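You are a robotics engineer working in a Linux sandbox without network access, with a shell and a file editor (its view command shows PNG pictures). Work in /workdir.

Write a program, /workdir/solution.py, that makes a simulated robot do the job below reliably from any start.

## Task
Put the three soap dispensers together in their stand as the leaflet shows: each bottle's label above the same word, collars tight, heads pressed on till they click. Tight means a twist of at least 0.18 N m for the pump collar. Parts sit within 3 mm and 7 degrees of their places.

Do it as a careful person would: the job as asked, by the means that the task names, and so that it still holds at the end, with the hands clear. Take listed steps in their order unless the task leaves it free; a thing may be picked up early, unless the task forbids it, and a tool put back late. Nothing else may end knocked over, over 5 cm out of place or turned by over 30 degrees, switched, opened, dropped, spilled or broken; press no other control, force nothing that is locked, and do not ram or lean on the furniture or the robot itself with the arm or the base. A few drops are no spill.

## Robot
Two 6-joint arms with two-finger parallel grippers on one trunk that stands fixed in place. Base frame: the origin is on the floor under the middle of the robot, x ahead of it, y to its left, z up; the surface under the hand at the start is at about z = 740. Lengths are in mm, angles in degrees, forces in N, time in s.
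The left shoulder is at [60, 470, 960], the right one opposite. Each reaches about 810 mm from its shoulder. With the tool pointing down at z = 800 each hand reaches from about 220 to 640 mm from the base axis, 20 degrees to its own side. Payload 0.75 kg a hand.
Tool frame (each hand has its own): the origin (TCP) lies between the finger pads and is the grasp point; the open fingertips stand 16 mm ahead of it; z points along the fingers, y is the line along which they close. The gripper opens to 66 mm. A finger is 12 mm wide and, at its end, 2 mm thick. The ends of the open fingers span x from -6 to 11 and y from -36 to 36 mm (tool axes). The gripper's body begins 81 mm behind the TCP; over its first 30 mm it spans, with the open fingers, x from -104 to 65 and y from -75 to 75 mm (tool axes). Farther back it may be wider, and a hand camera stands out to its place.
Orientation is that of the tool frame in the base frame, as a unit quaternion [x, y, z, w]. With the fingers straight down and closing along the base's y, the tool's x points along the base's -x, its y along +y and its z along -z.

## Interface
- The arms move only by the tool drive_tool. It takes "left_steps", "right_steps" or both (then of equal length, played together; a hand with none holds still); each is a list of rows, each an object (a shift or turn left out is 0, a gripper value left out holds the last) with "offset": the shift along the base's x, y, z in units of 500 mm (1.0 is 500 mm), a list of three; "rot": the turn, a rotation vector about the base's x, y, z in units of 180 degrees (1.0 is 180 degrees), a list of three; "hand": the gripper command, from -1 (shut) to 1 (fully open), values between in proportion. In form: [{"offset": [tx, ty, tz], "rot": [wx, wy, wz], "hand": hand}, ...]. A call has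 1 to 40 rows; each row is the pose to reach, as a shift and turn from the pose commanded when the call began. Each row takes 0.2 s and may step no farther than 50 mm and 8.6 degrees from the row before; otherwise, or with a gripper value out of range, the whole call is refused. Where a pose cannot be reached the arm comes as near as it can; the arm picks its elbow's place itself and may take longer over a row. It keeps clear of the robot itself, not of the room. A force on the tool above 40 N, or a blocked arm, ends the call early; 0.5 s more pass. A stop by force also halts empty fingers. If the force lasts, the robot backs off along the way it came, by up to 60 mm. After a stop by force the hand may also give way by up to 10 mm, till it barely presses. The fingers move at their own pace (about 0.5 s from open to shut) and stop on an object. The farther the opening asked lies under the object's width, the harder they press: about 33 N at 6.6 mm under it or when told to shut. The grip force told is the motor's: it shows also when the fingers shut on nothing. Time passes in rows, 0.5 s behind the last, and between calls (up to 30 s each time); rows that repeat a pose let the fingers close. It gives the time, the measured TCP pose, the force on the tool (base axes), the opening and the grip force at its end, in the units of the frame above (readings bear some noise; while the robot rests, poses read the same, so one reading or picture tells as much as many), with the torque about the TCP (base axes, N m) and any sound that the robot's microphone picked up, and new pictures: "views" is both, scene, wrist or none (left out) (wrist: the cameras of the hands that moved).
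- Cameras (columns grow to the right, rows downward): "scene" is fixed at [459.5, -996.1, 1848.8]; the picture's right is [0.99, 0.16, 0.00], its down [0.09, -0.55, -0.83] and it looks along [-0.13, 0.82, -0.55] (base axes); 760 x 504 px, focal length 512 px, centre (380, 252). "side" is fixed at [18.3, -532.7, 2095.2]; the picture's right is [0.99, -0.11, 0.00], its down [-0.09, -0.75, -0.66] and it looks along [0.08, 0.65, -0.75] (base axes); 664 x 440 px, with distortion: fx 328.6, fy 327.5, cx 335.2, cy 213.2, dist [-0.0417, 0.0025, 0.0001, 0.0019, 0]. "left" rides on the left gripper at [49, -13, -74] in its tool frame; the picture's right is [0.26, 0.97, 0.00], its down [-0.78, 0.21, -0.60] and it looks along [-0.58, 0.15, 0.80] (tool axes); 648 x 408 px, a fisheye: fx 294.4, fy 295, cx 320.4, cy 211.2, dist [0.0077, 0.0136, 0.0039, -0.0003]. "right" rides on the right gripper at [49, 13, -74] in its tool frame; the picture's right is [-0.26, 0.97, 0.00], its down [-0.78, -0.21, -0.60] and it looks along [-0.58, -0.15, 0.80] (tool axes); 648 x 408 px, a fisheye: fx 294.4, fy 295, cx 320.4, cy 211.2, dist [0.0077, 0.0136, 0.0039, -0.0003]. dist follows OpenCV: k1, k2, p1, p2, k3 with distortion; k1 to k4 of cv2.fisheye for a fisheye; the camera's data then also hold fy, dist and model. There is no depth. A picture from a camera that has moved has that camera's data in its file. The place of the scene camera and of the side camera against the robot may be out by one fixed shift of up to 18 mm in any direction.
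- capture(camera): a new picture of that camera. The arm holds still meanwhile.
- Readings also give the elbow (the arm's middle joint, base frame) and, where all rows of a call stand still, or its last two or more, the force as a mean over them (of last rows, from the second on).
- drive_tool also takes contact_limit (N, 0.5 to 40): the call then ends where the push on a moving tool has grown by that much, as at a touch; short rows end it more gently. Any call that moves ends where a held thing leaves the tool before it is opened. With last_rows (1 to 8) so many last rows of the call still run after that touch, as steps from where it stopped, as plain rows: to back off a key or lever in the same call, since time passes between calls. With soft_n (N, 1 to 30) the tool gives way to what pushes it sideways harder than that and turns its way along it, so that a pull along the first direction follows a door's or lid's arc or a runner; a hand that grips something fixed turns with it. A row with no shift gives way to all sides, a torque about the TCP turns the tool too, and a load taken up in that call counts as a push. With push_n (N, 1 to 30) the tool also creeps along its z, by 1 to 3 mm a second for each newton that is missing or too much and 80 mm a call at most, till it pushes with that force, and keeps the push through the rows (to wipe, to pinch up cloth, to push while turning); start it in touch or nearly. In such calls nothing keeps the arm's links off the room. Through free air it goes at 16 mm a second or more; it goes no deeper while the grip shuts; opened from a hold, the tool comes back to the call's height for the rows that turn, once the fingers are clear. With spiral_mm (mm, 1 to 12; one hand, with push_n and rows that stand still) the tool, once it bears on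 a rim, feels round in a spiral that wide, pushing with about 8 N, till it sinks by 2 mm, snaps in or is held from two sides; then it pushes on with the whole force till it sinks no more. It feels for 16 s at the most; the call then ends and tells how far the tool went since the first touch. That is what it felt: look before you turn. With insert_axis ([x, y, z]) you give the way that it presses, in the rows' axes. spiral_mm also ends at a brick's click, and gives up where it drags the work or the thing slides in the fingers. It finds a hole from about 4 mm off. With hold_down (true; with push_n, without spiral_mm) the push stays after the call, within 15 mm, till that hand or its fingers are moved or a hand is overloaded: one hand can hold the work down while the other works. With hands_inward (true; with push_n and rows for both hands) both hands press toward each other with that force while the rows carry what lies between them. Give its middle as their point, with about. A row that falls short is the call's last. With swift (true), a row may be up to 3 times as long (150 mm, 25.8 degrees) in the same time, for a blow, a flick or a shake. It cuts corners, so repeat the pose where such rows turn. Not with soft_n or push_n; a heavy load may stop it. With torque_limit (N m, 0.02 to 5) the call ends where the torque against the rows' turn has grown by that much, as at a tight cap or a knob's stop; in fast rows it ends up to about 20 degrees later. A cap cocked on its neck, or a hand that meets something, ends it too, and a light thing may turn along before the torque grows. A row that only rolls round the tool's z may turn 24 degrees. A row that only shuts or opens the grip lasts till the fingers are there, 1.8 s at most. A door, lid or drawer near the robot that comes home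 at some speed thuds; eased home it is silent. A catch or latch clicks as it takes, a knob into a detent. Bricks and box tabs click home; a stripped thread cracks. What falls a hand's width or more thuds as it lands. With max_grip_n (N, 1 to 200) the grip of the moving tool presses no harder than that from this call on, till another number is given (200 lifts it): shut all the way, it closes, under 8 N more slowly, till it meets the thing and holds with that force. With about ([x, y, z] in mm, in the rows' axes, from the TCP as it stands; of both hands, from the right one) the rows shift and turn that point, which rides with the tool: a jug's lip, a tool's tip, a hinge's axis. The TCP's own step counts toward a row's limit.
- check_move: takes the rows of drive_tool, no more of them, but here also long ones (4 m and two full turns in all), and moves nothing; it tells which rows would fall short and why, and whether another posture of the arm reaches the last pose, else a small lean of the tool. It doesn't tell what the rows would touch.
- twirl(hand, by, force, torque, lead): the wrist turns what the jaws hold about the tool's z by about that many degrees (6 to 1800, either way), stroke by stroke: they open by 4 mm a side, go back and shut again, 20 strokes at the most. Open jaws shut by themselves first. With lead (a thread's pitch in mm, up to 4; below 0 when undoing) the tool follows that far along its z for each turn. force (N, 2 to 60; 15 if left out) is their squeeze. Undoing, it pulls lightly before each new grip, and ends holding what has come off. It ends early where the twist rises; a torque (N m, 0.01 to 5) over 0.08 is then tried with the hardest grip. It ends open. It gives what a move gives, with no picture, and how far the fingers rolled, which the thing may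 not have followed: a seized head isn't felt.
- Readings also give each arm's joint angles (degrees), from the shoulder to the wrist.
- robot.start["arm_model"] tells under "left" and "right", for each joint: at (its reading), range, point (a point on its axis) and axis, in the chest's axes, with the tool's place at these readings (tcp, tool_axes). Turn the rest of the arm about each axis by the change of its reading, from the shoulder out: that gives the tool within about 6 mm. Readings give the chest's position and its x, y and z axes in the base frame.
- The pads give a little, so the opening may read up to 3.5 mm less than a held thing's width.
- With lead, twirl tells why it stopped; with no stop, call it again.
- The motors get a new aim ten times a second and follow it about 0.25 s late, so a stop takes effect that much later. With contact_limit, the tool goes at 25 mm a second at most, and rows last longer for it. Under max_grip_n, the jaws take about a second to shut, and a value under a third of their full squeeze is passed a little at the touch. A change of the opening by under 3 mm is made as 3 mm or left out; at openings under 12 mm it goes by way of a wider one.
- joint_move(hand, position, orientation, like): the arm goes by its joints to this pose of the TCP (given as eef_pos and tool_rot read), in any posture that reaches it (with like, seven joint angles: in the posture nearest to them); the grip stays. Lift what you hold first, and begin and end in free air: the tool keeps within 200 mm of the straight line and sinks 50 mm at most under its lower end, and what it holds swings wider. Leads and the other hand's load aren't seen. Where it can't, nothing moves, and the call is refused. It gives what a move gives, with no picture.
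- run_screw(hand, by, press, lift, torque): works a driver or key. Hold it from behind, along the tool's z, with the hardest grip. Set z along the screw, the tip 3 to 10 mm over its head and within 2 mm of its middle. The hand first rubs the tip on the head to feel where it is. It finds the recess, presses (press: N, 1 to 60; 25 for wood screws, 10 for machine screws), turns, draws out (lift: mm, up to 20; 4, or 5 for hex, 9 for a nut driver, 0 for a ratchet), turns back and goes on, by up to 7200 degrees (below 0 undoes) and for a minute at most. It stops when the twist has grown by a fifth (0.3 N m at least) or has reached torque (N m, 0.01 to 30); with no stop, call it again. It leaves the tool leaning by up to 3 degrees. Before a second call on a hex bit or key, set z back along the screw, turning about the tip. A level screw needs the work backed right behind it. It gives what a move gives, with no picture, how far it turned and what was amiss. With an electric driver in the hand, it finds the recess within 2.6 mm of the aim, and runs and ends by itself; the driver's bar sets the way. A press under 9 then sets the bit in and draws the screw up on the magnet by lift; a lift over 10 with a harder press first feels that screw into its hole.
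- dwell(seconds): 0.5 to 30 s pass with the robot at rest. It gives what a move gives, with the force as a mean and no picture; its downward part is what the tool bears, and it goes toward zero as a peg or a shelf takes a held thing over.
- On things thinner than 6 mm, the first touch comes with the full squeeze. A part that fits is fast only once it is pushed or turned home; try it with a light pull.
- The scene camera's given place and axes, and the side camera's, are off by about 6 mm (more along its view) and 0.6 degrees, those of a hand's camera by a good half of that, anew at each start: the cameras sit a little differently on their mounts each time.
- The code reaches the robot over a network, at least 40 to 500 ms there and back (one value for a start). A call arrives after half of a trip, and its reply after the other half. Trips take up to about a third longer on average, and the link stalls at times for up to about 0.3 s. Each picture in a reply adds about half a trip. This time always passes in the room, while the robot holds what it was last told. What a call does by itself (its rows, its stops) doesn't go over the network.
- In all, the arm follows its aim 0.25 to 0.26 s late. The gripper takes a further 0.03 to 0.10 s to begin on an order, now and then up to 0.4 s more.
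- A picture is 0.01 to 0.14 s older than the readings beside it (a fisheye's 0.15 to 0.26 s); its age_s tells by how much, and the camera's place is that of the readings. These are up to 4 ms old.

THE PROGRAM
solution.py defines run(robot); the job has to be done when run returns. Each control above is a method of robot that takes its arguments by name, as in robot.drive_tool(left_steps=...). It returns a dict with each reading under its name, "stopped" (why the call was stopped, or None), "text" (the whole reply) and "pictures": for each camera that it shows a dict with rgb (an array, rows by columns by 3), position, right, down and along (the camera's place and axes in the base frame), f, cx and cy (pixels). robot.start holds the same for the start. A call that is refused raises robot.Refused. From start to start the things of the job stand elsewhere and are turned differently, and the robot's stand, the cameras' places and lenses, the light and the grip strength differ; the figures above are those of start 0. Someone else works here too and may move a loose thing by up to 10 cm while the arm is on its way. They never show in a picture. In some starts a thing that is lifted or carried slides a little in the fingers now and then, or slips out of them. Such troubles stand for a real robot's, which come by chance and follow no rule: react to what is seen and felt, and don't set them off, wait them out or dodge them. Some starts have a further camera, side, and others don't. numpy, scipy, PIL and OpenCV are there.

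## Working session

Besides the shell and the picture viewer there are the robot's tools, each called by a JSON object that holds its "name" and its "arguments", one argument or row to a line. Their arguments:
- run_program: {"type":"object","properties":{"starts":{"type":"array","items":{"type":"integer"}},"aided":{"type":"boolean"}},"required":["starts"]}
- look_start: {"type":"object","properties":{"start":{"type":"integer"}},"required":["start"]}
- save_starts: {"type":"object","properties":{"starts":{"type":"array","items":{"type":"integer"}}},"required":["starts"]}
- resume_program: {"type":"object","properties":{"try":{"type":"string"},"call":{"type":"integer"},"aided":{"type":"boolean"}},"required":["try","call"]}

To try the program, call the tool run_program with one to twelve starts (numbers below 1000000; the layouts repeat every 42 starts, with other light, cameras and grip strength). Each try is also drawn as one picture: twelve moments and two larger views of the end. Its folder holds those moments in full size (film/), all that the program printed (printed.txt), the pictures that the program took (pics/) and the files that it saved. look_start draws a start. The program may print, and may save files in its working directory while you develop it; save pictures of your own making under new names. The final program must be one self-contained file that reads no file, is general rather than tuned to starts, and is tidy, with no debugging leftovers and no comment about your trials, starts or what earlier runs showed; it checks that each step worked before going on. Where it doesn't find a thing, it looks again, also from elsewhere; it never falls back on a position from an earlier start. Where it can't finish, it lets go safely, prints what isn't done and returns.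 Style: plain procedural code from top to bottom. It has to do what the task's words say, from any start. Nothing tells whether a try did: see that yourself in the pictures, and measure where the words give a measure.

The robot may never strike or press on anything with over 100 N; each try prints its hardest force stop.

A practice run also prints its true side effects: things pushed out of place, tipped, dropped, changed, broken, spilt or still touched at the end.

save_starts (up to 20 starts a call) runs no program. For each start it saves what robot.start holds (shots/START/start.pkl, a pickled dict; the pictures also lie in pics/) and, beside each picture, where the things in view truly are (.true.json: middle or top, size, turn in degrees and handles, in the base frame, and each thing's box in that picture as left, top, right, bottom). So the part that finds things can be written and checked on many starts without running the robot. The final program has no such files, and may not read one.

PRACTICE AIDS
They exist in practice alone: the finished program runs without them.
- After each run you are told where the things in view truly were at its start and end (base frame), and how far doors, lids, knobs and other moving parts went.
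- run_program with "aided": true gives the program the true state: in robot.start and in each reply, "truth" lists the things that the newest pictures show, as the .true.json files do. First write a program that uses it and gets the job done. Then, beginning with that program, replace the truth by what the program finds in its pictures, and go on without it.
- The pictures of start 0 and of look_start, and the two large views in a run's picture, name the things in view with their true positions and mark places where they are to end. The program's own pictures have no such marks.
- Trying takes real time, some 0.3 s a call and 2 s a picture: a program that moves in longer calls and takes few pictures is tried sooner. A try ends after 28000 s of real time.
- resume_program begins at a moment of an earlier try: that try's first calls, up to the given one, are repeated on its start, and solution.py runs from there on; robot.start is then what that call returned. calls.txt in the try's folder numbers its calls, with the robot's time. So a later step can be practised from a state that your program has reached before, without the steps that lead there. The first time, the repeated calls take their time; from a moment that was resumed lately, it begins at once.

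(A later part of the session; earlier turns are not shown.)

```bash
cd /workdir; cat src/c_camera.py src/d_shapes.py src/e_room.py
```

```text
# ---------------------------------------------------------------- hand cameras and their calibration

# Corners of a finger (x, depth behind the pad, z in tool axes): at the tip, halfway up, at the knuckle, at the rail.
FINGER = np.array([[[-.83, -.12, 16], [8.45, 1.78, 16], [8.5, 0, 16], [-1, 2, 16]],
                   [[-17.57, 4.59, -30], [17.73, 21.69, -30], [20, 0, -30], [-12, 20, -30]],
                   [[-22, 5, -51], [32.5, 22, -51], [32, 3, -51], [-15, 22, -51]],
                   [[-12, 5, -62], [37, 22, -62], [36, 4, -62], [-12, 24, -62]],
                   [[-10, 5, -81], [28, 40, -81], [28, 5, -81], [-10, 40, -81]]])


def to_pixels(view, rays):
    """Fisheye projection of points in the camera's axes."""
    radius = np.hypot(rays[..., 0], rays[..., 1]) + 1e-9
    angle = np.arctan2(radius, rays[..., 2])
    k, a2 = view['dist'], angle * angle
    scale = angle * (1 + a2 * (k[0] + a2 * (k[1] + a2 * (k[2] + a2 * k[3])))) / radius
    return rays[..., :2] * scale[..., None] * view['focal'] + view['centre']


def to_rays(view, pixels):
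    xy = (pixels - view['centre']) / view['focal']
    bent = norm(xy) + 1e-9
    angle, k = bent, view['dist']
    for _ in range(6):
        a2 = angle * angle
        angle = bent / (1 + a2 * (k[0] + a2 * (k[1] + a2 * (k[2] + a2 * k[3]))))
    return np.concatenate([xy * (np.sin(angle) / bent)[..., None], np.cos(angle)[..., None]], -1)


def project(view, points):
    return to_pixels(view, (points - view['eye']) @ view['axes'])


def aim_view(view):
    """Where the camera truly stood, by the present calibration."""
    hand = view['hand']
    p, R = view['tool'] = forward(hand, view['q'] + S['offset'][hand])
    place, axes = S['mount'][hand]
    view['eye'] = p + R @ (place + S['shift'][hand])
    view['axes'] = R @ rot(S['lean'][hand]) @ axes
    view.pop('clear', None)


def keep_view(hand, picture):
    axes = Rotation.from_matrix(np.array([picture['right'], picture['down'], picture['along']]).T).as_matrix()
    p, R = forward(hand, S['q'][hand])
    if hand not in S['mount']:
        S['mount'][hand] = R.T @ (picture['position'] - p), R.T @ axes
    q = inverse(hand, p, axes @ S['mount'][hand][1].T)
    view = {'hand': hand, 'rgb': np.ascontiguousarray(picture['rgb'], np.uint8), 'gap': opening(hand),
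            'q': S['q'][hand] if q is None else q, 'dist': picture['dist'],
            'focal': np.array([picture['f'], picture['fy']]), 'centre': np.array([picture['cx'], picture['cy']])}
    aim_view(view)
    S['view'][hand] = view


def on_tool(view, points):
    return points @ view['tool'][1].T + view['tool'][0]


def clear_mask(view, margin):
    """1 where neither a finger nor the lens's rim is in the way."""
    hidden = np.zeros(view['rgb'].shape[:2], np.uint8)
    for side in (1, -1):
        corners = (FINGER + [0, view['gap'] / 2, 0]) * [1, side, 1]
        for low, high in zip(corners, corners[1:]):
            rings = np.linspace(low, high, 4)
            for pair in zip(rings, rings[1:]):
                pixels = project(view, on_tool(view, np.vstack(pair))).round().astype(np.int32)
                cv2.fillConvexPoly(hidden, cv2.convexHull(pixels), 1)
    rows, columns = np.indices(hidden.shape)
    hidden[np.hypot(columns - view['centre'][0], rows - view['centre'][1]) > 318] = 1
    return 1 - cv2.dilate(hidden, np.ones((2 * margin + 1, 2 * margin + 1), np.uint8))


def clear_map(view):
    if 'clear' not in view:
        view['clear'] = clear_mask(view, 3)
        view['clear'][[0, 1, 2, -3, -2, -1]] = view['clear'][:, [0, -1]] = 0
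    return view['clear']


def pixel_values(image, pixels):
    height, width = image.shape
    return image[np.clip(pixels[..., 1] + .5, 0, height - 1).astype(int),
                 np.clip(pixels[..., 0] + .5, 0, width - 1).astype(int)]


def is_clear(view, pixels):
    return pixel_values(clear_map(view), pixels) > 0


def sample(image, pixels):
    """The picture between its pixels, at a table of places."""
    pixels = pixels.astype(np.float32)
    return cv2.remap(image, pixels[..., 0], pixels[..., 1], cv2.INTER_LINEAR, borderMode=cv2.BORDER_REPLICATE)


def finger_misses(view, grey, span):
    """How far the fingers' outlines lie from where they are expected, and how the mount changes that."""
    lines = np.linspace(FINGER[0, :2], FINGER[1, :2], 15)[1:13].transpose(1, 0, 2) + [0, view['gap'] / 2, 0]
    points = on_tool(view, np.array([lines, lines * [1, -1, 1]]))
    pixels = project(view, points)
    normal = unit(np.gradient(pixels, axis=2))[..., ::-1] * [1, -1]
    normal *= np.sign(((pixels - pixels[:, ::-1]) * normal).sum((2, 3), keepdims=True))
    points, pixels, normal = points.reshape(-1, 3), pixels.reshape(-1, 2), normal.reshape(-1, 2)
    steps = np.arange(-span, span + .1, .25)
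    slope = ndimage.gaussian_filter1d(sample(grey, pixels[:, None] + steps[:, None] * normal[:, None]), 4, order=1)
    changes = [-np.broadcast_to(axis, points.shape) for axis in view['tool'][1].T]
    changes += [np.radians(np.cross(points - view['eye'], axis)) for axis in view['tool'][1].T]
    effect = np.array([((project(view, points + .1 * change) - pixels) * normal).sum(1) * 10 for change in changes])
    seen = slope.max(1) > 1.5
    return -steps[slope.argmax(1)][seen], effect.T[seen]


def matched_rays(views):
    """Rays to features that two pictures share."""
    sift = cv2.SIFT_create(nfeatures=1200, contrastThreshold=.015, enable_precise_upscale=True)
    rays, marks, found = [], [], []
    for view in views:
        keys, mark = sift.detectAndCompute(cv2.cvtColor(view['rgb'], cv2.COLOR_RGB2GRAY), 255 * clear_mask(view, 7))
        rays.append(to_rays(view, np.array([key.pt for key in keys]).reshape(-1, 2)))
        marks.append(np.sqrt(mark / mark.sum(1, keepdims=True)) if len(keys) > 10 else None)
    for i in range(len(views)):
        for j in range(i):
            if marks[i] is None or marks[j] is None:
                continue
            likeness = marks[i] @ marks[j].T
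            own, best = np.arange(len(likeness)), likeness.argmax(1)
            first, mutual = likeness[own, best], likeness.argmax(0)[best] == own
            likeness[own, best] = 0
            good = mutual & (1 - first < .55 * (1 - likeness.max(1)))
            if good.sum() >= 10:
                found.append((np.full(good.sum(), i), np.full(good.sum(), j), rays[i][good], rays[j][best[good]]))
    return [np.concatenate(column) for column in zip(*found)]


def calibrate(views, matches):
    """Joint offsets and camera mounts that make the shared rays meet."""
    first, second, rays_a, rays_b = matches
    prior = np.tile([1., .6, .6, 3.5, 2.5, 2.5, 3.5, 3.5, 3.5, .4, .4, .4], 2) ** -2.
    own = {hand: [view for view in views if view['hand'] == hand] for hand in HANDS}
    greys = {hand: np.mean([view['rgb'].mean(2, np.float32) for view in own[hand]], 0) for hand in HANDS}
    x = np.zeros(24)
    for width in (30, 20, 15, 10, 6, 4, 3, 2, 1.5, 1.2, 1, 1, .8, .7, .7, .7, None):
        for k, hand in enumerate(HANDS):
            S['offset'][hand], S['shift'][hand], S['lean'][hand] = np.split(x[12 * k:12 * k + 12], [6, 9])
        effect = np.zeros((len(views), 6, 24))
        for view, J in zip(views, effect):
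            aim_view(view)
            hand, k = view['hand'], 12 * HANDS.index(view['hand'])
            J[:, k:k + 6] = jacobian(hand, view['q'] + S['offset'][hand], view['eye'])
            J[:3, k + 6:k + 9] = J[3:, k + 9:k + 12] = view['tool'][1]
        eyes, axes = np.array([v['eye'] for v in views]), np.array([v['axes'] for v in views])
        a, b = np.einsum('nij,nj->ni', axes[first], rays_a), np.einsum('nij,nj->ni', axes[second], rays_b)
        base, normal = eyes[second] - eyes[first], np.cross(a, b)
        scale = 294 / np.sqrt(norm(np.cross(base, a)) ** 2 + norm(np.cross(base, b)) ** 2 + 400)
        miss = (normal * base).sum(1) * scale
        if width is None:
            return np.mean(abs(miss) < 1)
        turn_a, turn_b = np.radians(np.cross(a, np.cross(b, base))), np.radians(np.cross(b, np.cross(base, a)))
        G = (np.einsum('nk,nkm->nm', np.hstack([-normal, turn_a]), effect[first]) +
             np.einsum('nk,nkm->nm', np.hstack([normal, turn_b]), effect[second])) * scale[:, None]
        weight = .25 / (1 + (miss / width) ** 2) ** 2
        H, g = G.T @ (G * weight[:, None]) + np.diag(prior), G.T @ (weight * miss) + prior * x
        for k, hand in enumerate(HANDS if width < 2.5 else ()):
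            miss, G = finger_misses(own[hand][0], greys[hand], 5 * width ** 2 + 2)
            weight, mount = 6 / (1 + (miss / width ** 3) ** 2), slice(12 * k + 6, 12 * k + 12)
            H[mount, mount] += G.T @ (G * weight[:, None])
            g[mount] += G.T @ (weight * miss)
        x = x - np.linalg.solve(H, g)


# ---------------------------------------------------------------- shapes, and fitting their outlines to pictures

# A shape has rounds (radius, from z, to z) and bores about its z axis, blocks and pockets (middle, half sizes,
# corner radius). Its x axis is the way of the spout, the label or the stand's words.
PITCH = 90
SHAPES = {
    'seal': {'rounds': [(7.7, 0, 6.4), (12.1, 6.4, 9)], 'bores': [(6.3, 0, 9)]},
    'collar': {'rounds': [(17.1, 0, 18)], 'bores': [(6.5, 14.4, 18), (13.3, 0, 14.4)]},
    'spring': {'rounds': [(8.4, 0, 15.5)], 'bores': [(6.9, 0, 15.5)]},
    'head': {'rounds': [(11, 0, 13), (13, 13, 19.2), (11.1, 19.2, 21)], 'bores': [(4.5, 0, 10)],
             'blocks': [((24, 0, 16.1), (12.4, 3.9, 3.1), 1)]},
    'pump': {'rounds': [(2.4, -73.5, -25), (5.5, -25, 0), (11.8, 0, 1.8), (5.9, 1.8, 21), (3.8, 21, 30.5)]},
    'bottle': {'rounds': [(12.3, 88, 107)], 'bores': [(8.8, 60, 107)],
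               'blocks': [((0, 0, 44.8), (24.9, 24.9, 44.8), 4)]},
    'stand': {'blocks': [((0, 0, 17), (39.7, 134.8, 17), 1)],
              'pockets': [((0, k * PITCH, 23), (26.5, 26.5, 11), 0) for k in (-1, 0, 1)]},
    'rack': {'blocks': [((0, 0, 3), (45, 95, 3), 1), ((0, 0, 43), (18, 85, 43), 1)]},
    'board': {'blocks': [((0, 0, -6), (175, 440, 6), 1)]},
}


def skin_points(shape):
    """Points on the outer edges of each piece of a shape."""
    ring = np.array([rot_z(angle)[:, 0] for angle in range(0, 360, 30)])
    pieces = [np.vstack([r * ring + low * UP, r * ring + high * UP]) for r, low, high in shape.get('rounds', ())]
    return pieces + [box_points(*np.transpose([np.subtract(middle, half), np.add(middle, half)]), step=45)
                     for middle, half, _ in shape.get('blocks', ())]


def box_points(*ranges, step=20):
    grid = np.meshgrid(*[np.linspace(low, high, int((high - low) / step) + 2) for low, high in ranges])
    return np.stack(grid, -1).reshape(-1, 3)


def new_thing(kind, p, R, **more):
    pieces = skin_points(SHAPES[kind])
    skin = np.vstack(pieces)
    middle = np.array([0, 0, (skin[:, 2].min() + skin[:, 2].max()) / 2])
    return dict(kind=kind, shape=SHAPES[kind], p=np.array(p, float), R=R, pieces=pieces, skin=skin, middle=middle,
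                radius=norm(skin - middle).max(), spacing={'board': 12, 'stand': 5, 'rack': 5, 'bottle': 2.5}.get(kind, 1.5),
                pivot=10 * UP if kind == 'pump' else middle, **more)


def box_distance(excess):
    return norm(np.maximum(excess, 0)) + np.minimum(excess.max(-1), 0)


def distance(shape, points):
    """Signed distance of points, given in the shape's own axes."""
    radius, z = norm(points[..., :2]), points[..., 2]

    def to_round(r, low, high, extra=0):
        return box_distance(np.stack([radius - r, abs(z - (low + high) / 2) - (high - low) / 2 - extra], -1))
    solid = np.min([to_round(*part) for part in shape.get('rounds', ())] +
                   [box_distance(abs(points - middle) - half + corner) - corner
                    for middle, half, corner in shape.get('blocks', ())], 0)
    for bore in shape.get('bores', ()):
        solid = np.maximum(solid, -to_round(*bore, .6))
    for middle, half, _ in shape.get('pockets', ()):
        solid = np.maximum(solid, -box_distance(abs(points - middle) - half - [0, 0, .6]))
    return solid


def in_thing(thing, points):
    return (points - thing['p']) @ thing['R']


def on_thing(thing, points):
    return np.asarray(points, float) @ thing['R'].T + thing['p']


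def outline(shape, eye, spacing):
    """Points and tangents of the edges that face an eye, all in the shape's own axes."""
    points, tangents = [], []

    def add_line(a, b):
        count = int(norm(b - a) / spacing + .6)
        points.append(a + np.outer((np.arange(count) + .5) / max(count, 1), b - a))
        tangents.append(np.tile(unit(b - a), (count, 1)))
    rounds, bores = shape.get('rounds', []), shape.get('bores', [])
    for r, low, high in rounds + bores:
        angle = np.linspace(0, 2 * np.pi, int(2 * np.pi * r / spacing) + 4, endpoint=False)
        ring = np.stack([np.cos(angle), np.sin(angle), 0 * angle], 1)
        for z, out in ((low, -1), (high, 1)):
            rim = r * ring + z * UP
            if (r, low, high) in rounds:
                edge = distance(shape, rim + .8 * (ring + out * UP)) > .9
            else:
                edge = (distance(shape, rim + .5 * (ring + out * UP)) > -.2) & (abs(distance(shape, rim)) < .2)
            points.append(rim[edge])
            tangents.append(np.cross(UP, ring)[edge])
        if (r, low, high) in rounds and norm(eye[:2]) > r:
            for side in (1, -1):
                foot = rot_z(heading(eye) + side * np.degrees(np.arccos(r / norm(eye[:2]))))[:, 0] * r
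                add_line(foot + low * UP, foot + high * UP)
    for middle, half, corner in shape.get('blocks', []) + shape.get('pockets', []):
        for along, u, v in (np.roll(np.eye(3), k, 0) for k in range(3)):
            for a, b in ((u, v), (u, -v), (-u, v), (-u, -v)):
                core = middle + (a + b) * (np.array(half) - corner)
                facing = [(eye - core) @ face > corner for face in (a, b)]
                normal = unit(a + b)
                if facing[0] != facing[1]:
                    normal = unit(np.cross(along, eye - core))
                    normal *= np.sign(normal @ (a + b))
                if corner < 2 and (corner or (a + b)[2] > 0) or facing[0] != facing[1] and corner:
                    reach = along * (np.array(half) - corner)
                    add_line(core + corner * normal - reach, core + corner * normal + reach)
    points, tangents = np.vstack(points), np.vstack(tangents)
    toward = unit(eye - points)[:, None] * np.r_[0, .7:20:1.3, np.geomspace(21, 120, 14)][:, None]
    seen = distance(shape, points[:, None] + toward).min(1) > -.25
    return points[seen], tangents[seen]


def seen_outline(thing, view, covers=()):
    """A thing's edges in a picture: points, pixels and the edges' directions there (as doubled angles)."""
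    eye = in_thing(thing, view['eye'])
    points, tangents = outline(thing['shape'], eye, thing['spacing'] * max(1, norm(eye) / 200))
    points, tangents = on_thing(thing, points), tangents @ thing['R'].T
    pixels = project(view, points)
    way = unit(project(view, points + .1 * tangents) - pixels)
    seen = is_clear(view, pixels)
    line = np.linspace(middle_of(thing), view['eye'], 30)
    for cover in covers:
        if distance(cover['shape'], in_thing(cover, line)).min() < thing['radius'] + 8 and len(points):
            sight = np.linspace(points + 2 * unit(view['eye'] - points), view['eye'], 50)
            seen &= distance(cover['shape'], in_thing(cover, sight)).min(0) > 1.5
    doubled = np.stack([way[:, 1] ** 2 - way[:, 0] ** 2, -2 * way[:, 0] * way[:, 1]], 1)
    return points[seen], pixels[seen], doubled[seen]


def edge_strength(view, pixels, doubled, blur):
    """0 to 1: how plainly the picture has an edge of the right direction at each pixel."""
    size, flat = view['rgb'].shape[1::-1], pixels.reshape(-1, 2)
    low = np.clip(flat.min(0) - 3 * blur - 3, 0, np.subtract(size, 8)).astype(int)
    high = np.clip(flat.max(0) + 3 * blur + 4, low + 8, size).astype(int)
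    patch = cv2.GaussianBlur(view['rgb'][low[1]:high[1], low[0]:high[0]].astype(np.float32), (0, 0), blur)
    gx, gy = cv2.Sobel(patch, -1, 1, 0, scale=1 / 8), cv2.Sobel(patch, -1, 0, 1, scale=1 / 8)
    gain = (blur ** 2 + .6) / (cv2.blur(patch.mean(2), (15, 15)) + 30) ** 2
    field = np.dstack([(gx * gx - gy * gy).sum(2) * gain, 2 * (gx * gy).sum(2) * gain]).astype(np.float32)
    strength = np.sqrt(np.maximum((sample(field, pixels - low) * doubled).sum(-1), 0))
    return strength / (strength + .08)


def fit(thing, views, spread, covers=(), rounds=7, axes=np.eye(3)):
    """Shift and turn a thing till its outline lies on the pictures' edges.

    The spread (mm and degrees, along and about the axes) is how far it may be off. Returns a copy with the mean strength of those edges as its score."""
    thing, spread = dict(thing), np.array(spread, float)
    random, cover, moved = np.random.default_rng(0), np.diag(spread ** 2), np.zeros(6)
    for step in range(rounds + 1):
        if step in (0, 2, 4):
            edges = [(view, *seen_outline(thing, view, covers)) for view in views]
            edges = [(view, in_thing(thing, points), doubled) for view, points, _, doubled in edges if len(points) > 5]
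        if not edges:
            return dict(thing, score=0., count=0)
        tries = random.multivariate_normal(np.zeros(6), cover, 1 if step == rounds else 240 if step else 700)
        tries[0] = 0
        total, count = 0, 0
        pivot = on_thing(thing, thing['pivot'])
        for view, local, doubled in edges:
            points = on_thing(thing, local)
            pixels = project(view, points)
            changes = [np.broadcast_to(axis, points.shape) for axis in axes.T]
            changes += [np.radians(np.cross(axis, points - pivot)) for axis in axes.T]
            effect = np.array([project(view, points + change) - pixels for change in changes])
            shifts = (tries @ effect.reshape(6, -1)).reshape(len(tries), -1, 2)
            blur = np.clip(.3 * shifts.std(0).mean(), .7, 3.5)
            total = total + edge_strength(view, pixels + shifts, doubled, blur).sum(1)
            count += len(points)
        if step == rounds:
            return dict(thing, score=float(total[0] / count), count=count)
        merit = total / count - .004 * (((moved + tries) / (spread + 1e-6)) ** 2).sum(1)
        best = tries[np.argsort(-merit)[:14]]
        change = best[:4].mean(0) if step else best[0]
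        cover = .8 * (best - change).T @ (best - change) / len(best) + .1 * cover
        moved += change
        turn = rot(axes @ change[3:])
        thing['R'], thing['p'] = turn @ thing['R'], pivot + axes @ change[:3] + turn @ (thing['p'] - pivot)


# ---------------------------------------------------------------- keeping clear of the room

FINGER_POINTS = np.vstack([np.linspace(low, high, count, endpoint=False).reshape(-1, 3)
                           for low, high, count in zip(FINGER, FINGER[1:], (7, 2, 1, 2))])
PALM_POINTS = np.vstack([box_points((-28, 32), (-75, 75), (-111, -81), step=31),
                         box_points((-104, -50), (-25, 25), (-125, -81), step=45),
                         box_points((32, 65), (-30, 30), (-100, -70), step=35)])
ARM_RADIUS = 42
TRUNK = np.array([135, 230])
BOARD_THICKNESS = 12
WRIST_REACH = 598


def middle_of(thing):
    return on_thing(thing, thing['middle'])


def is_among(thing, things):
    return any(thing is other for other in things)


def of_kind(kind, things=None):
    return [thing for thing in (S['things'] if things is None else things) if thing['kind'] == kind]


def standing_things(skip=()):
    return [thing for thing in S['things'] if not is_among(thing, [*skip, *S['held'].values()])]


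def inside_board(points):
    """How far points lie inside the board's edges, seen from above."""
    return (SHAPES['board']['blocks'][0][1] - abs(in_thing(S['board'], points)))[..., :2].min(-1)


def ground_under(points, margin=0):
    return S['board']['p'][2] - BOARD_THICKNESS * (inside_board(points) < -margin)


def over_ground(points):
    """Heights over the board or the table, with a slope for the step between them."""
    return points[:, 2] - S['board']['p'][2] - np.clip(2 * inside_board(points) + 2, -BOARD_THICKNESS, 0)


def from_leaflets(points):
    return (points - S['leaflets'][0]) @ S['leaflets'][1]


def from_things(points, things, radius=0.):
    """The least distance between some balls and the things or the leaflets, up to 30 mm."""
    radius = np.broadcast_to(radius, len(points))
    least = min(30, (from_leaflets(points) - radius).min())
    for thing in things:
        near = norm(points - middle_of(thing)) - radius < thing['radius'] + least
        if near.any():
            least = min(least, (distance(thing['shape'], in_thing(thing, points[near])) - radius[near]).min())
    return least


def hand_points(gap):
    finger = FINGER_POINTS + [0, gap / 2, 0]
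    return np.vstack([finger, finger * [1, -1, 1], PALM_POINTS])


def clearance(hand, q, gap, things):
    """How far the arm stays above the ground, and from all else."""
    elbow, wrist, p, R, _ = links(hand, q + S['offset'][hand])
    points = hand_points(gap) @ R.T + p
    balls = np.vstack([np.linspace(p - 135 * R[:, 2], wrist, 3), np.linspace(wrist, elbow, 6)[1:]])
    radius = np.r_[np.zeros(len(points)), np.full(len(balls), ARM_RADIUS)]
    points = np.vstack([points, balls])
    from_trunk = (box_distance(abs(points[:, :2]) - TRUNK) - radius)[:-5].min()
    return (over_ground(points) - radius).min(), min(from_trunk, from_things(points, things, radius))


def lifted(hand, q, level):
    """The same way of the tool with all that it carries above a level, drawn in from the leaflets and full stretch."""
    p, R = forward(hand, q + S['offset'][hand])
    points, load = hand_points(opening(hand)), S['held'][hand]
    if load is not None:
        points = np.vstack([points, on_thing(load['hold'], load['skin'])])
    points = points @ R.T + p
    rise = max(0, level - points[:, 2].min())
    p = p + rise * UP
    away = S['leaflets'][1] * [1, 1, 0]
    p = p + away / norm(away) ** 2 * np.clip(25 - from_leaflets(points + rise * UP).min(), 0, rise / 2)
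    wrist = p - WRIST_TO_TCP * R[:, 2] - shoulder(hand)
    reach = max(WRIST_REACH, norm(wrist - rise * UP))
    p = p - unit(wrist * [1, 1, 0]) * max(0, norm(wrist[:2]) - np.sqrt(reach ** 2 - wrist[2] ** 2))
    higher = inverse(hand, p, R)
    return q if higher is None or rise == 0 else np.clip(higher - S['offset'][hand], JOINT_LOW, JOINT_HIGH)


def safe_level():
    tops = [on_thing(thing, thing['skin'])[:, 2].max() for thing in standing_things()]
    return max(tops + [S['board']['p'][2] + 118]) + 22


def follow(hand, corners, speed=36, **options):
    """Along a row of close postures, at an even pace with a gentle start and end."""
    corners = np.array([S['q'][hand], *corners])
    frames = [forward(hand, q) for q in corners]
    steps = [max(norm(a[0] - b[0]) / speed, norm(rotvec(a[1] @ b[1].T)) / 6.5, abs(turn).max() / 11, 1e-6)
             for a, b, turn in zip(frames, frames[1:], np.diff(corners, axis=0))]
    along = np.r_[0, np.cumsum(steps)]
    for count in range(1, 400):
        pace = np.minimum(1, np.minimum(.4 * np.arange(1, count + 1), .3 * np.arange(count, 0, -1)))
        if pace.sum() >= along[-1]:
            break
    marks = np.cumsum(pace) / pace.sum() * along[-1]
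    path = list(np.transpose([np.interp(marks, along, column) for column in corners.T])) + [corners[-1]]
    while len(path) > 40 and drive({hand: path[:30]})['whole']:
        path = path[30:]
    if len(path) <= 40 and drive({hand: path}, **options)['whole']:
        trim_aim(hand, corners[-1])
    unhindered(S['reply'])
    if norm(forward(hand, S['q'][hand])[0] - frames[-1][0]) > 16:
        raise Trouble('the %s arm did not get to its goal' % hand)


def rising(hand, q, level):
    low = forward(hand, q)[0][2] - 110
    return [lifted(hand, q, height) for height in np.linspace(min(low, level), level, 16)]


def rise(hand, **options):
    follow(hand, rising(hand, S['q'][hand], safe_level()), **options)


def cross(hand, goal, **options):
    """Up over everything, across, and down to a posture."""
    start, level = S['q'][hand], safe_level()
    across = [lifted(hand, q, level) for q in np.linspace(start, goal, 24)]
    follow(hand, rising(hand, start, level) + across + rising(hand, goal, level)[::-1] + [goal], **options)


def parking(hand):
    return joints_for(hand, np.array([270, -470. * SIDE[hand], 990]), tool_frame(-10 * SIDE[hand]))


def is_parked(hand):
    return abs(parking(hand) - S['q'][hand]).max() < 5


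def park(hand):
    if not is_parked(hand):
        cross(hand, parking(hand))


def travel(hand, goal, **options):
    if goal is None:
        raise Trouble('the %s arm does not reach there' % hand)
    park(OTHER[hand])
    cross(hand, goal, **options)
```

```bash
cd /workdir; cat src/f_plan.py src/g_find.py
```

```text
# ---------------------------------------------------------------- choosing how to hold a thing and where to put it

# Width between the pads, height of the pads' contact on the thing, the fingertips' lead over that contact, squeeze.
GRIPS = {'bottle': (49.8, 76, 9, 200), 'seal': (24.2, 7.7, 3.2, 14), 'pump': (11.8, 12, 6, 200),
         'collar': (34.2, 11.5, 6.5, 200), 'spring': (16.8, 10.5, 5, 12), 'head': (26, 16, 6, 200)}
GRIP_YAWS = {'bottle': (0, 90, 180, -90),
             'head': [side + yaw for yaw in (0, 20, -20, 38, -38, 50, -50) for side in (0, 180)]}
SPINS = range(-180, 180, 15)
TILTS = (0, 12, -12, 24, -24, 35, -35, 45, -45, 55)
STEEP_TILTS = (-55, 68, -68, 80, -80, 90, -90, 105, -105, 120, -120, 135, -135, 150, -150, 180)
# Let go at this lean, a thing still rights itself.
RIGHTING = {'bottle': 10, 'seal': 28, 'collar': 24, 'spring': 16, 'head': 20}


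def contact_on_tool(thing):
    return np.array([2.5, 0, 16 - GRIPS[thing['kind']][2]])


def contact_on_thing(thing):
    return GRIPS[thing['kind']][1] * UP


def wide_gap(thing):
    return min(66, GRIPS[thing['kind']][0] + 14)


def tilt_of(R):
    return np.degrees(np.arccos(np.clip(R[2, 2], -1, 1)))


def is_tilted(thing):
    return bool(tilt_of(thing['R']) > 8)


def nearer_hand(point):
    return min(HANDS, key=lambda hand: norm(point - shoulder(hand)))


def raised(thing, p, R):
    """How much higher than at p the pads have to touch a thing for the fingers to clear the ground."""
    points = (hand_points(wide_gap(thing)) - contact_on_tool(thing)) @ R.T + p
    return max(0, 2 - over_ground(points).min())


def approach(thing, R):
    return -R[:, 2] if is_tilted(thing) else UP


def pose_cost(hand, p, R, point, gap, things, away, limit=np.inf):
    """How awkward it is to reach a pose of the tool from that far away; infinite where it can't be done."""
    postures = []
    for place in (p, p + away):
        postures.append(joints_for(hand, place, R, point, 2))
        if postures[-1] is None:
            return np.inf
    low, high = postures
    tight = np.minimum(postures - JOINT_LOW, JOINT_HIGH - postures).min(0)
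    cost = np.maximum(0, 14 - tight).sum() + max(0, 60 - low[2]) + abs(low[[3, 5]]).sum() / 40
    cost += sum(25 for other, place, axes in S['failed'] if other == hand and norm(place - p) < 110
                and np.trace(axes.T @ R) > 2.85)
    least = 12
    for q, width in ((low, gap), ((low + high) / 2, gap), (high, 66)):
        if cost + 3 * (12 - least) > limit:
            return np.inf
        above, beside = clearance(hand, q, width, things)
        least = min(least, beside)
        if above < 1.5 or least < 2:
            return np.inf
    return cost + 3 * (12 - least)


def cheapest(hand, thing, options, things, lift, limit):
    """The best of some options (cost, place of the pads' contact, tool axes) under a limit, or None."""
    best = None
    for cost, p, R in sorted(options, key=lambda option: option[0]):
        if cost >= limit:
            break
        rise_by = raised(thing, p, R)
        if rise_by < (6.5 if is_tilted(thing) else 1.5):
            cost += 6 * rise_by
            away = lift * UP if lift else 45 * approach(thing, R)
            cost += pose_cost(hand, p + rise_by * UP, R, contact_on_tool(thing), wide_gap(thing), things, away,
                              limit - cost)
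            if cost < limit:
                limit, best = cost, (cost, p, R)
    return best


def apart_from(point, things):
    """The things, but for those of a dispenser that stands at this point."""
    stacked = [part for stack in S['stacks'] for part in stack if norm((stack[0]['p'] - point)[:2]) < 30]
    return [thing for thing in things if not is_among(thing, stacked)]


def plan_transfer(thing, places, others, beside, lift, limit=np.inf):
    """The cheapest hand, grip and goal for moving a thing. For a grip, places() gives the options at the goal."""
    kind, contact = thing['kind'], on_thing(thing, contact_on_thing(thing))
    groups = [[yaw] for yaw in GRIP_YAWS[kind]] if kind in GRIP_YAWS else [SPINS]
    drawn_out = 85 if kind == 'pump' and not is_tilted(thing) else 0
    others, best = apart_from(contact, others), {'cost': limit}
    for tilt, yaws, hand in itertools.product(TILTS + STEEP_TILTS * is_tilted(thing), groups, HANDS):
        # A finger hides a pump from a camera that looks straight down, and a spout is in the way of a slanting grip.
        extra = 40 * (kind == 'pump' and tilt < -15) + max(0, abs((yaws[0] + 90) % 180 - 90) - 30) * (kind == 'head')
        tools = [thing['R'] @ tool_frame(yaw, tilt) for yaw in yaws]
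        options = [(extra + tilt_of(-R) / 2, contact, R) for R in tools]
        start = cheapest(hand, thing, options, others, drawn_out, best['cost'])
        if start:
            options = [(start[0] + cost + tilt_of(-R), p, R) for cost, p, R in places(tool_frame(yaws[0], tilt))]
            end = cheapest(hand, thing, options, beside, lift, best['cost'])
            if end:
                grip = thing['R'].T @ start[2]
                R = end[2] @ grip.T
                best = {'cost': end[0], 'hand': hand, 'grip': grip, 'p': end[1] - R @ contact_on_thing(thing), 'R': R}
    return best if 'hand' in best else {'cost': np.inf}


def room_round(spots, things):
    return np.min([distance(thing['shape'], in_thing(thing, spots + 3 * UP)) for thing in things], 0)


def free_spots(thing, others, ghosts):
    """Level spots with room round them that are handy for one arm or for both, and how awkward each is."""
    spots = box_points((200, 620), (-560, 640), (0, 0), step=14)[::2]
    spots[:, 2] = ground_under(spots)
    width = {'bottle': 35, 'head': 30}.get(thing['kind'], thing['radius'])
    width = max(width, thing['radius']) if is_tilted(thing) else width
    rim = (width + 12) * np.array([rot_z(angle)[:, 0] for angle in range(0, 360, 45)])
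    level = (inside_board(spots) > width + 8) | (inside_board(spots) < -width - 20)
    level &= over_table(spots[:, None] + rim).all(1) & (from_leaflets(spots) > 90)
    room = room_round(spots, others + ghosts) - width
    tall = room_round(spots, [other for other in others + ghosts[-1:] if other['kind'] in ('bottle', 'stand', 'rack')])
    crowding = np.maximum(0, 40 - room) + np.maximum(0, 75 - tall) + 15 * (inside_board(spots) < 0)
    crowding[~level | (room < 22)] = np.inf
    reach = np.array([norm((spots - shoulder(hand))[:, :2]) for hand in HANDS])
    awkward = (np.maximum(0, reach - 500) + np.maximum(0, 340 - reach)) / 4
    chosen = []
    for cost in [*awkward, awkward.sum(0)] * 2:
        cost = cost + crowding + norm((spots - thing['p'])[:, :2]) / 80
        for _, spot in chosen:
            cost[norm(spots - spot) < 55] = np.inf
        if cost.min() < np.inf:
            chosen.append((crowding[cost.argmin()] + awkward.min(0)[cost.argmin()], spots[cost.argmin()]))
    return chosen


def plan_relay(thing, onward=None, ghosts=()):
    """A transfer to a free spot, from which the onward plan costs little. The thing ends upright if that can be."""
    kind, others, rests = thing['kind'], standing_things([thing]), []
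    spots = free_spots(thing, others, list(ghosts))
    for cost, spot in spots if kind in RIGHTING else ():
        for yaws in [[yaw] for yaw in SPINS[::2]] if kind in GRIP_YAWS else [SPINS]:
            ahead = onward(dict(thing, p=spot, R=rot_z(yaws[0])), others)['cost'] if onward else 0
            rests += [(cost + 2 * ahead, spot, yaw) for yaw in yaws if ahead < np.inf]

    def at_lean(grip, lean):
        R = rot(lean * grip[:, 1])
        return R, ((contact_on_thing(thing) - thing['skin']) @ R[2]).max() * UP

    def standing(grip):
        for lean in np.linspace(-1, 1, 5) * RIGHTING[kind] if is_tilted(thing) else [0]:
            R, height = at_lean(grip, lean)
            if tilt_of(-R @ grip) < 95:
                yield from ((cost + 1.5 * abs(lean), spot + height, rot_z(yaw) @ R @ grip) for cost, spot, yaw in rests)

    def lying(grip):
        for (cost, spot), lean, turn in itertools.product(spots, (90, -90), (0, 20, -20)):
            R, height = at_lean(grip, lean)
            yaw = heading(shoulder(nearer_hand(spot)) - spot) - heading(R[:, 2]) + turn
            yield cost + abs(turn) + 3 * height[2], spot + height, rot_z(yaw) @ R @ grip
    plan = plan_transfer(thing, standing, others, others, 45) if rests else {'cost': np.inf}
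    if plan['cost'] == np.inf and is_tilted(thing):
        plan = plan_transfer(thing, lying, others, others, 45)
    return plan


# ---------------------------------------------------------------- finding things by their colours

# Logarithms of red over green, of blue over green and of brightness, all against the board's wood.
PALETTE = {'wood': (0, 0, -.1), 'table': (-.29, .35, 0), 'grey': (-.11, .2, -.2), 'black': (-.08, .17, -1.2),
           'brown': (.17, -.06, -.85), 'red': (.62, .07, -.9), 'blue': (-.5, .66, -.55), 'green': (-.58, -.3, -.3),
           'orange': (.43, -.6, -.4)}
COLOURS = ('blue', 'green', 'orange')
SMALL = ('seal', 'pump', 'collar', 'spring', 'head')
CELL = 2.5
AREA = np.stack(np.meshgrid(np.arange(170, 760, CELL), np.arange(-680, 860, CELL), [0.], indexing='ij'), -1)[:, :, 0]


def learn_wood(views):
    """The wood's colour in each hand's camera."""
    middle = box_points((340, 460), (-200, 450), (752, 752), step=8)
    for hand in HANDS:
        seen = [(view, project(view, middle)) for view in views if view['hand'] == hand]
        S['wood'][hand] = np.median(np.vstack([sample(view['rgb'], pixels[None])[0][is_clear(view, pixels)]
                                               for view, pixels in seen]), 0)


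def colour_map(view):
    """For each pixel, the nearest colour's place in the palette."""
    if 'colours' not in view:
        soft = cv2.GaussianBlur(view['rgb'].astype(np.float32), (0, 0), .8)
        logs = np.log((soft + 8) / (S['wood'][view['hand']] + 8)) @ [[1, 0, 0], [-1, -1, .2], [0, 1, 0]]
        palette = np.array(list(PALETTE.values())) * [1, 1, .2]
        view['colours'] = (logs @ palette.T - (palette ** 2).sum(1) / 2).argmax(2).astype(np.uint8)
    return view['colours']


def coloured(places, names):
    return np.isin(places, [list(PALETTE).index(name) for name in names])


def paint(image, thing, view, corner=(0, 0)):
    for piece in thing['pieces']:
        pixels = (project(view, on_thing(thing, piece)) - corner) * 4
        cv2.fillConvexPoly(image, cv2.convexHull(pixels.round().astype(np.int32)), 1, shift=2)
    return image


def open_map(view, known):
    """The colours where neither the fingers nor known things are in the way, and -1 elsewhere."""
    hidden = np.zeros(view['rgb'].shape[:2], np.uint8)
    for thing in known:
        if (on_thing(thing, thing['skin']) - view['eye']).dot(view['axes'][:, 2]).min() > -20:
            paint(hidden, thing, view)
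    return np.where(clear_map(view) > cv2.dilate(hidden, np.ones((5, 5))), colour_map(view).astype(np.int8), -1)


def votes(views, points, known=()):
    """For each colour, the share of the pictures that show it at these points; near ones count most."""
    flat = points.reshape(-1, 3).astype(np.float32)
    tally = np.zeros((len(PALETTE) + 1, len(flat)), np.float32)
    for view in views:
        weight = (62500 / np.maximum(((flat - view['eye'].astype(np.float32)) ** 2).sum(1), 62500)) ** 1.5
        near = np.flatnonzero(weight > .08)
        tally[pixel_values(open_map(view, known), project(view, flat[near])), near] += weight[near]
    return dict(zip(PALETTE, (tally[:-1] / (tally[:-1].sum(0) + .15)).reshape(-1, *points.shape[:-1])))


def find_box(merit, half, yaws, level):
    """Place and axes of the rectangle that has the most merit inside it and the least around it."""
    size, best = max(merit.shape) + 100, (-np.inf,)
    for yaw in yaws:
        to_map = cv2.getRotationMatrix2D((size / 2, size / 2), yaw, 1)
        to_map[:, 2] += (np.array(merit.shape[::-1]) - size) / 2
        turned = cv2.warpAffine(merit.astype(np.float32), to_map, (size, size), flags=cv2.WARP_INVERSE_MAP + 1)
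        inner, outer = (cv2.boxFilter(turned, -1, [int(h / CELL + rim) * 2 + 1 for h in half[::-1]], normalize=False)
                        for rim in (0, 4))
        _, most, _, place = cv2.minMaxLoc(2 * inner - outer)
        if most > best[0]:
            best = most, AREA[0, 0] + [*(to_map @ [*place, 1])[::-1] * CELL, level], rot_z(yaw)
    return best[1:]


def best_views(views, point, known=(), count=5):
    """The nearest pictures that show a point."""
    def remoteness(view):
        sight = np.linspace(point, view['eye'], 40)[2:]
        hidden = not is_clear(view, project(view, point)) or from_things(sight, known) < 0
        return norm(view['eye'] - point) + 1000 * hidden
    ranked = sorted((remoteness(view), k) for k, view in enumerate(views))
    return [views[k] for far, k in ranked[:count] if far < 700]


def find_board(views):
    """The board, and the part of the area that the table takes up."""
    seen = votes(views, AREA + 748 * UP)
    p, R = find_box(seen['wood'] - .5, SHAPES['board']['blocks'][0][1][:2], np.arange(-8, 8.1, .5), 752)
    S['board'] = fit(new_thing('board', p, R), views, [3, 3, 3, 0, 0, .3])
    table = ndimage.binary_opening(seen['table'] > .6, iterations=2) & (inside_board(AREA) > -350)
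    corners = cv2.convexHull(np.argwhere(table | (inside_board(AREA) > -20))[:, ::-1].astype(np.int32))
    S['table'] = ndimage.binary_erosion(cv2.fillConvexPoly(np.zeros(table.shape), corners, 1), iterations=2)


def find_leaflets(views, matches):
    """The leaning plane on which most of the features behind the board lie."""
    first, second, rays_a, rays_b = matches
    eyes, axes = np.array([view['eye'] for view in views]), np.array([view['axes'] for view in views])
    a, b = np.einsum('nij,nj->ni', axes[first], rays_a), np.einsum('nij,nj->ni', axes[second], rays_b)
    base, normal = eyes[second] - eyes[first], np.cross(a, b)
    points = eyes[first] + a * ((np.cross(base, b) * normal).sum(1) / (norm(normal) ** 2 + 1e-9))[:, None]
    points = points[(norm(normal) > .15) & (abs((unit(normal) * base).sum(1)) < 2) & (points[:, 2] > 770)]
    back = on_thing(S['board'], [175, 0, -BOARD_THICKNESS])
    planes = [(back + [offset, 0, 0], rot_z(yaw) @ rot_y(-60) @ UP)
              for offset in range(10, 110, 2) for yaw in np.arange(-6, 6.1, .5)]
    S['leaflets'] = max(planes, key=lambda plane: np.exp(-((points - plane[0]) @ plane[1] / 3) ** 2).sum())
    S['table'] &= from_leaflets(AREA + back[2] * UP) > 3


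def over_table(points):
    return pixel_values(S['table'], ((points - AREA[0, 0]) / CELL)[..., 1::-1])


def find_stand(views, known):
    """The stand, with its x axis toward the words, and the colour of each pocket's word."""
    level = S['board']['p'][2]
    seen = votes(views, AREA + (level + 18) * UP, known)
    merit = (seen['grey'] + seen['black'] - .3) * S['table']
    stand = new_thing('stand', *find_box(merit, (40, 135), range(-90, 90, 2), level))
    stand = fit(stand, best_views(views, middle_of(stand), known, 7), [4, 4, 1.5, 0, 0, 1.5], known)
    tags = np.array([box_points((32, 35), (k * PITCH - 15, k * PITCH + 15), (34, 34), step=3) for k in (-1, 0, 1)])
    sides = []
    for turned in (stand, dict(stand, R=stand['R'] @ rot_z(180))):
        seen = votes(views, on_thing(turned, tags), known)
        sides += [dict(turned, colours=order, words=np.mean([seen[name][k].mean() for k, name in enumerate(order)]))
                  for order in itertools.permutations(COLOURS)]
    stand = max(sides, key=lambda side: side['words'])
    return [stand] if stand['score'] > .35 and stand['words'] > .15 else []


def find_rack(views, known):
    level = S['board']['p'][2]
    merit = (votes(views, AREA + (level + 4) * UP, known)['brown'] - .3) * (inside_board(AREA) > -25)
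    rack = new_thing('rack', *find_box(merit, (45, 95), range(-90, 90, 2), level))
    rack = fit(rack, best_views(views, middle_of(rack), known, 7), [5, 4, 1, 0, 0, 2], known)
    return [rack] if rack['score'] > .25 else []


def find_racked_pumps(views, known):
    pumps = []
    for rack in of_kind('rack', known):
        for hole in on_thing(rack, [[0, -55, 86], [0, 0, 86], [0, 55, 86]]):
            if all(norm(pump['p'] - hole) > 20 for pump in of_kind('pump', known)):
                pumps.append(fit(new_thing('pump', hole, np.eye(3)), best_views(views, hole + 15 * UP),
                                 [2.5, 2.5, 1.5, 0, 0, 0], known))
    return [pump for pump in pumps if pump['score'] > .4][:3 - len(of_kind('pump', known))]


def at_rest(thing, spot, R):
    """A copy of a thing, turned so and resting on the ground with its middle over a spot."""
    thing = dict(thing, R=R, p=spot - R @ thing['middle'])
    skin = on_thing(thing, thing['skin'])
    return dict(thing, p=thing['p'] + (ground_under(skin, -3) - skin[:, 2]).max() * UP)


def overlap(thing, windows):
    """How well a thing's silhouette matches the patches of its colour, from 0 to 1."""
    both, either = 0, 1
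    for view, corner, shown, open_ in windows:
        drawn = (paint(np.zeros(shown.shape, np.uint8), thing, view, corner) > 0) & open_
        both, either = both + (drawn & shown).sum(), either + (drawn | shown).sum()
    return both / either


def windows_round(middle, radius, views, known, names):
    """In each picture, the filled patches of some colours about a place. Grey ones count only before the table."""
    windows = []
    for view in views:
        scale = 294 / norm(view['eye'] - middle)
        low, high = (np.maximum(project(view, middle) + side * scale * radius, 0).astype(int) for side in (-1, 1))
        places = open_map(view, known)[low[1]:high[1], low[0]:high[0]]
        if min(places.shape) > 4:
            open_ = places >= 0
            if 'grey' in names:
                rays = to_rays(view, np.indices(places.shape)[::-1].transpose(1, 2, 0) + low) @ view['axes'].T
                drop = view['eye'][2] - S['board']['p'][2] + BOARD_THICKNESS
                open_ &= over_table(view['eye'] + rays * drop / np.maximum(-rays[..., 2:], .01))
            shown = (coloured(places, names) & open_).astype(np.uint8)
            for way, size in ((cv2.MORPH_CLOSE, 3 * scale), (cv2.MORPH_OPEN, 2 * scale)):
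                shown = cv2.morphologyEx(shown, way, np.ones([int(size / 2) * 2 + 3] * 2))
                shown = ndimage.binary_fill_holes(shown).astype(np.uint8)
            windows.append((view, low, (shown > 0) & open_, open_))
    return windows


def match_silhouette(thing, spot, tilt, windows):
    """Resting poses near a spot, leaning by about so much, whose silhouettes match: one for either way round."""
    spins = {'bottle': range(0, 90, 18), 'head': range(0, 360, 24)}.get(thing['kind'], [0])
    lean, random = bool(tilt % 180), np.random.default_rng(0)
    guesses = [at_rest(thing, spot, rot_z(yaw) @ rot_y(tilt) @ rot_z(spin))
               for yaw in range(0, 360 if lean else 1, 20) for spin in spins[::1 + 2 * lean]]
    poses = []
    for _ in range(1 + lean):
        best = max((dict(guess, match=overlap(guess, windows)) for guess in guesses), key=lambda guess: guess['match'])
        for size in np.geomspace(.3, .03, 110 if lean else 40):
            turn = rot(random.normal(0, 70 * size, 3) * [lean, lean, 1])
            guess = at_rest(thing, middle_of(best) + random.normal(0, size * thing['radius'] / 2, 3), turn @ best['R'])
            guess['match'] = overlap(guess, windows)
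            best = max(best, guess, key=lambda pose: pose['match'])
        poses.append(dict(best, spread=[2.5, 2.5, 1.5 + lean, 5 * lean, 5 * lean, 4]))
        axis, middle = best['R'][:, 2], middle_of(best)
        guesses = [at_rest(thing, middle + shift * axis, rot(180 * about) @ best['R'])
                   for shift in np.linspace(-.3, .3, 5) * thing['radius'] for about in (UP, best['R'][:, 0])]
    return poses


def match_edges(thing, spot, tilt, views):
    """The same for shiny things, which have no silhouette of their own colour."""
    lean = bool(tilt % 180)
    slant = 9 * bool(tilt % 90)
    poses = [fit(at_rest(thing, spot, rot_z(yaw) @ rot_y(tilt)), views[:2], [5, 5, 1 + slant / 3, slant, slant, 14 * lean], rounds=3)
             for yaw in range(0, 360 if lean else 1, 45)]
    return [dict(pose, match=pose['score'] + .25, spread=[2, 2, 1.5, slant / 2, slant / 2, 5 * lean])
            for pose in sorted(poses, key=lambda pose: -pose['score'])[:2]]


def darkness(thing, views):
    """The share of black in a thing's silhouette."""
    places = [colour_map(view)[paint(np.zeros_like(clear_map(view)), thing, view) & clear_map(view) > 0] for view in views]
    return coloured(np.concatenate([[0], *places]), ['black']).mean()


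def find_pose(kinds, spot, views, known, names, tilts):
    """Of some kinds of thing, leaning by one of the tilts, what best explains the pictures at a spot."""
    big = 'bottle' in kinds
    middle = spot + (ground_under(spot) + (40 if big else 9)) * UP
    views, best = best_views(views, middle, known), {'merit': 0, 'score': 0}
    windows = windows_round(middle, 85 if big else 60 if 'pump' in kinds else 32, views, known, names)
    dark = darkness(at_rest(new_thing('spring', spot, np.eye(3)), spot, np.eye(3)), views)
    for kind in kinds:
        if not big and (dark < .1 if kind == 'head' else dark > .5):
            continue
        thing, guesses = new_thing(kind, spot, np.eye(3)), []
        for tilt in [tilt for tilt in tilts if kind != 'spring' or tilt <= 90]:
            if kind in ('collar', 'spring') and len(tilts) > 2:
                guesses += match_edges(thing, spot, tilt, views)
            else:
                guesses += match_silhouette(thing, spot, tilt, windows)
        guesses.sort(key=lambda pose: -pose['match'])
        guesses = [guess for guess in guesses[:5] if guess['match'] > max(.25, guesses[0]['match'] - .15)]
        if kind in ('collar', 'spring', 'seal'):
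            guesses.append(dict(at_rest(thing, spot, np.eye(3)), spread=[4, 4, 1.5, 0, 0, 0]))
        for guess in guesses:
            guess = fit(guess, views, guess['spread'], known)
            guess['merit'] = guess['score'] + .2 * overlap(guess, windows) - .04 * (guess['spread'][3] > 0)
            if big or (darkness(guess, views) > .3) == (kind == 'head'):
                best = max(best, guess, key=lambda pose: pose['merit'])
    return best


def peaks(merit, blur, least, count):
    smooth = cv2.GaussianBlur(merit, (0, 0), blur / CELL)
    tops = (smooth == ndimage.maximum_filter(smooth, int(4 * blur / CELL) + 1)) & (smooth > least)
    order = np.argsort(-smooth[tops])[:count]
    return AREA[tops][order], smooth[tops][order]


def read_label(bottle, views):
    """Add what pictures show of the four faces, and turn the bottle's x axis to the likeliest label."""
    patch, frame = box_points((25, 25), (-13, 13), (42, 70), step=5), box_points((25, 25), (-13, 13), (14, 26), step=5)
    evidence = np.array(bottle.get('label', np.zeros(4)))
    for face in range(4):
        turned = dict(bottle, R=bottle['R'] @ rot_z(90 * face))
        for view in views:
            facing = unit(view['eye'] - on_thing(turned, [25, 0, 55])) @ turned['R'][:, 0]
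            if facing > .15:
                inner, outer = (pixel_values(open_map(view, ()), project(view, on_thing(turned, points)))
                                for points in (patch, frame))
                white = coloured(inner, ('grey', 'table', 'wood')).mean() * coloured(outer, [bottle['colour']]).mean()
                evidence[face] += facing * (white ** 2 - coloured(inner, [bottle['colour']]).mean() ** 2)
    face = evidence.argmax()
    bottle.update(R=bottle['R'] @ rot_z(90 * face), label=np.roll(evidence, -face))


def label_known(bottle):
    return bottle['label'][0] - bottle['label'][1:].max() > .15


def bottle_spots(views, known):
    """For each missing bottle, where its colour shows most."""
    level = S['board']['p'][2]
    wanted = [colour for colour in COLOURS if all(thing.get('colour') != colour for thing in known)]
    seen = [votes(views, AREA + (level + height) * UP, known) for height in (12, 35, 60) if wanted]
    in_front = from_leaflets(AREA + (level + 60) * UP) > 0
    return [(spot, colour) for colour in wanted
            for spot in peaks(np.mean([layer[colour] ** 3 for layer in seen], 0) * in_front, 15, .1, 1)[0]]


def small_spots(views, known):
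    """Where small parts may lie, the plainest first, with their colours and kinds. Long streaks don't count."""
    inside, level, spots = inside_board(AREA), S['board']['p'][2], []
    high, low = (votes(views, AREA + (level + height) * UP, known) for height in (7, -5))
    high['grey'] += high['table'] * (inside > 8)
    high['red'] *= 1.5
    for names, kinds in ((('red',), ['seal']), (('grey', 'black'), ['collar', 'head', 'spring', 'pump'])):
        merit = np.maximum(sum(high[name] for name in names) * (inside > -12), sum(low[name] for name in names) * (inside < 3))
        streaks = np.maximum(ndimage.median_filter(merit, (1, 41)), ndimage.median_filter(merit, (61, 1)))
        merit = (merit ** 2 - streaks ** 2) * S['table']
        spots += [(height, spot, names + ('table',) * int(len(names) > 1 and inside_board(spot) > 35), kinds)
                  for spot, height in zip(*peaks(merit, 5.5, .05, 5 * len(kinds)))]
    return sorted(spots, key=lambda spot: -spot[0])
```

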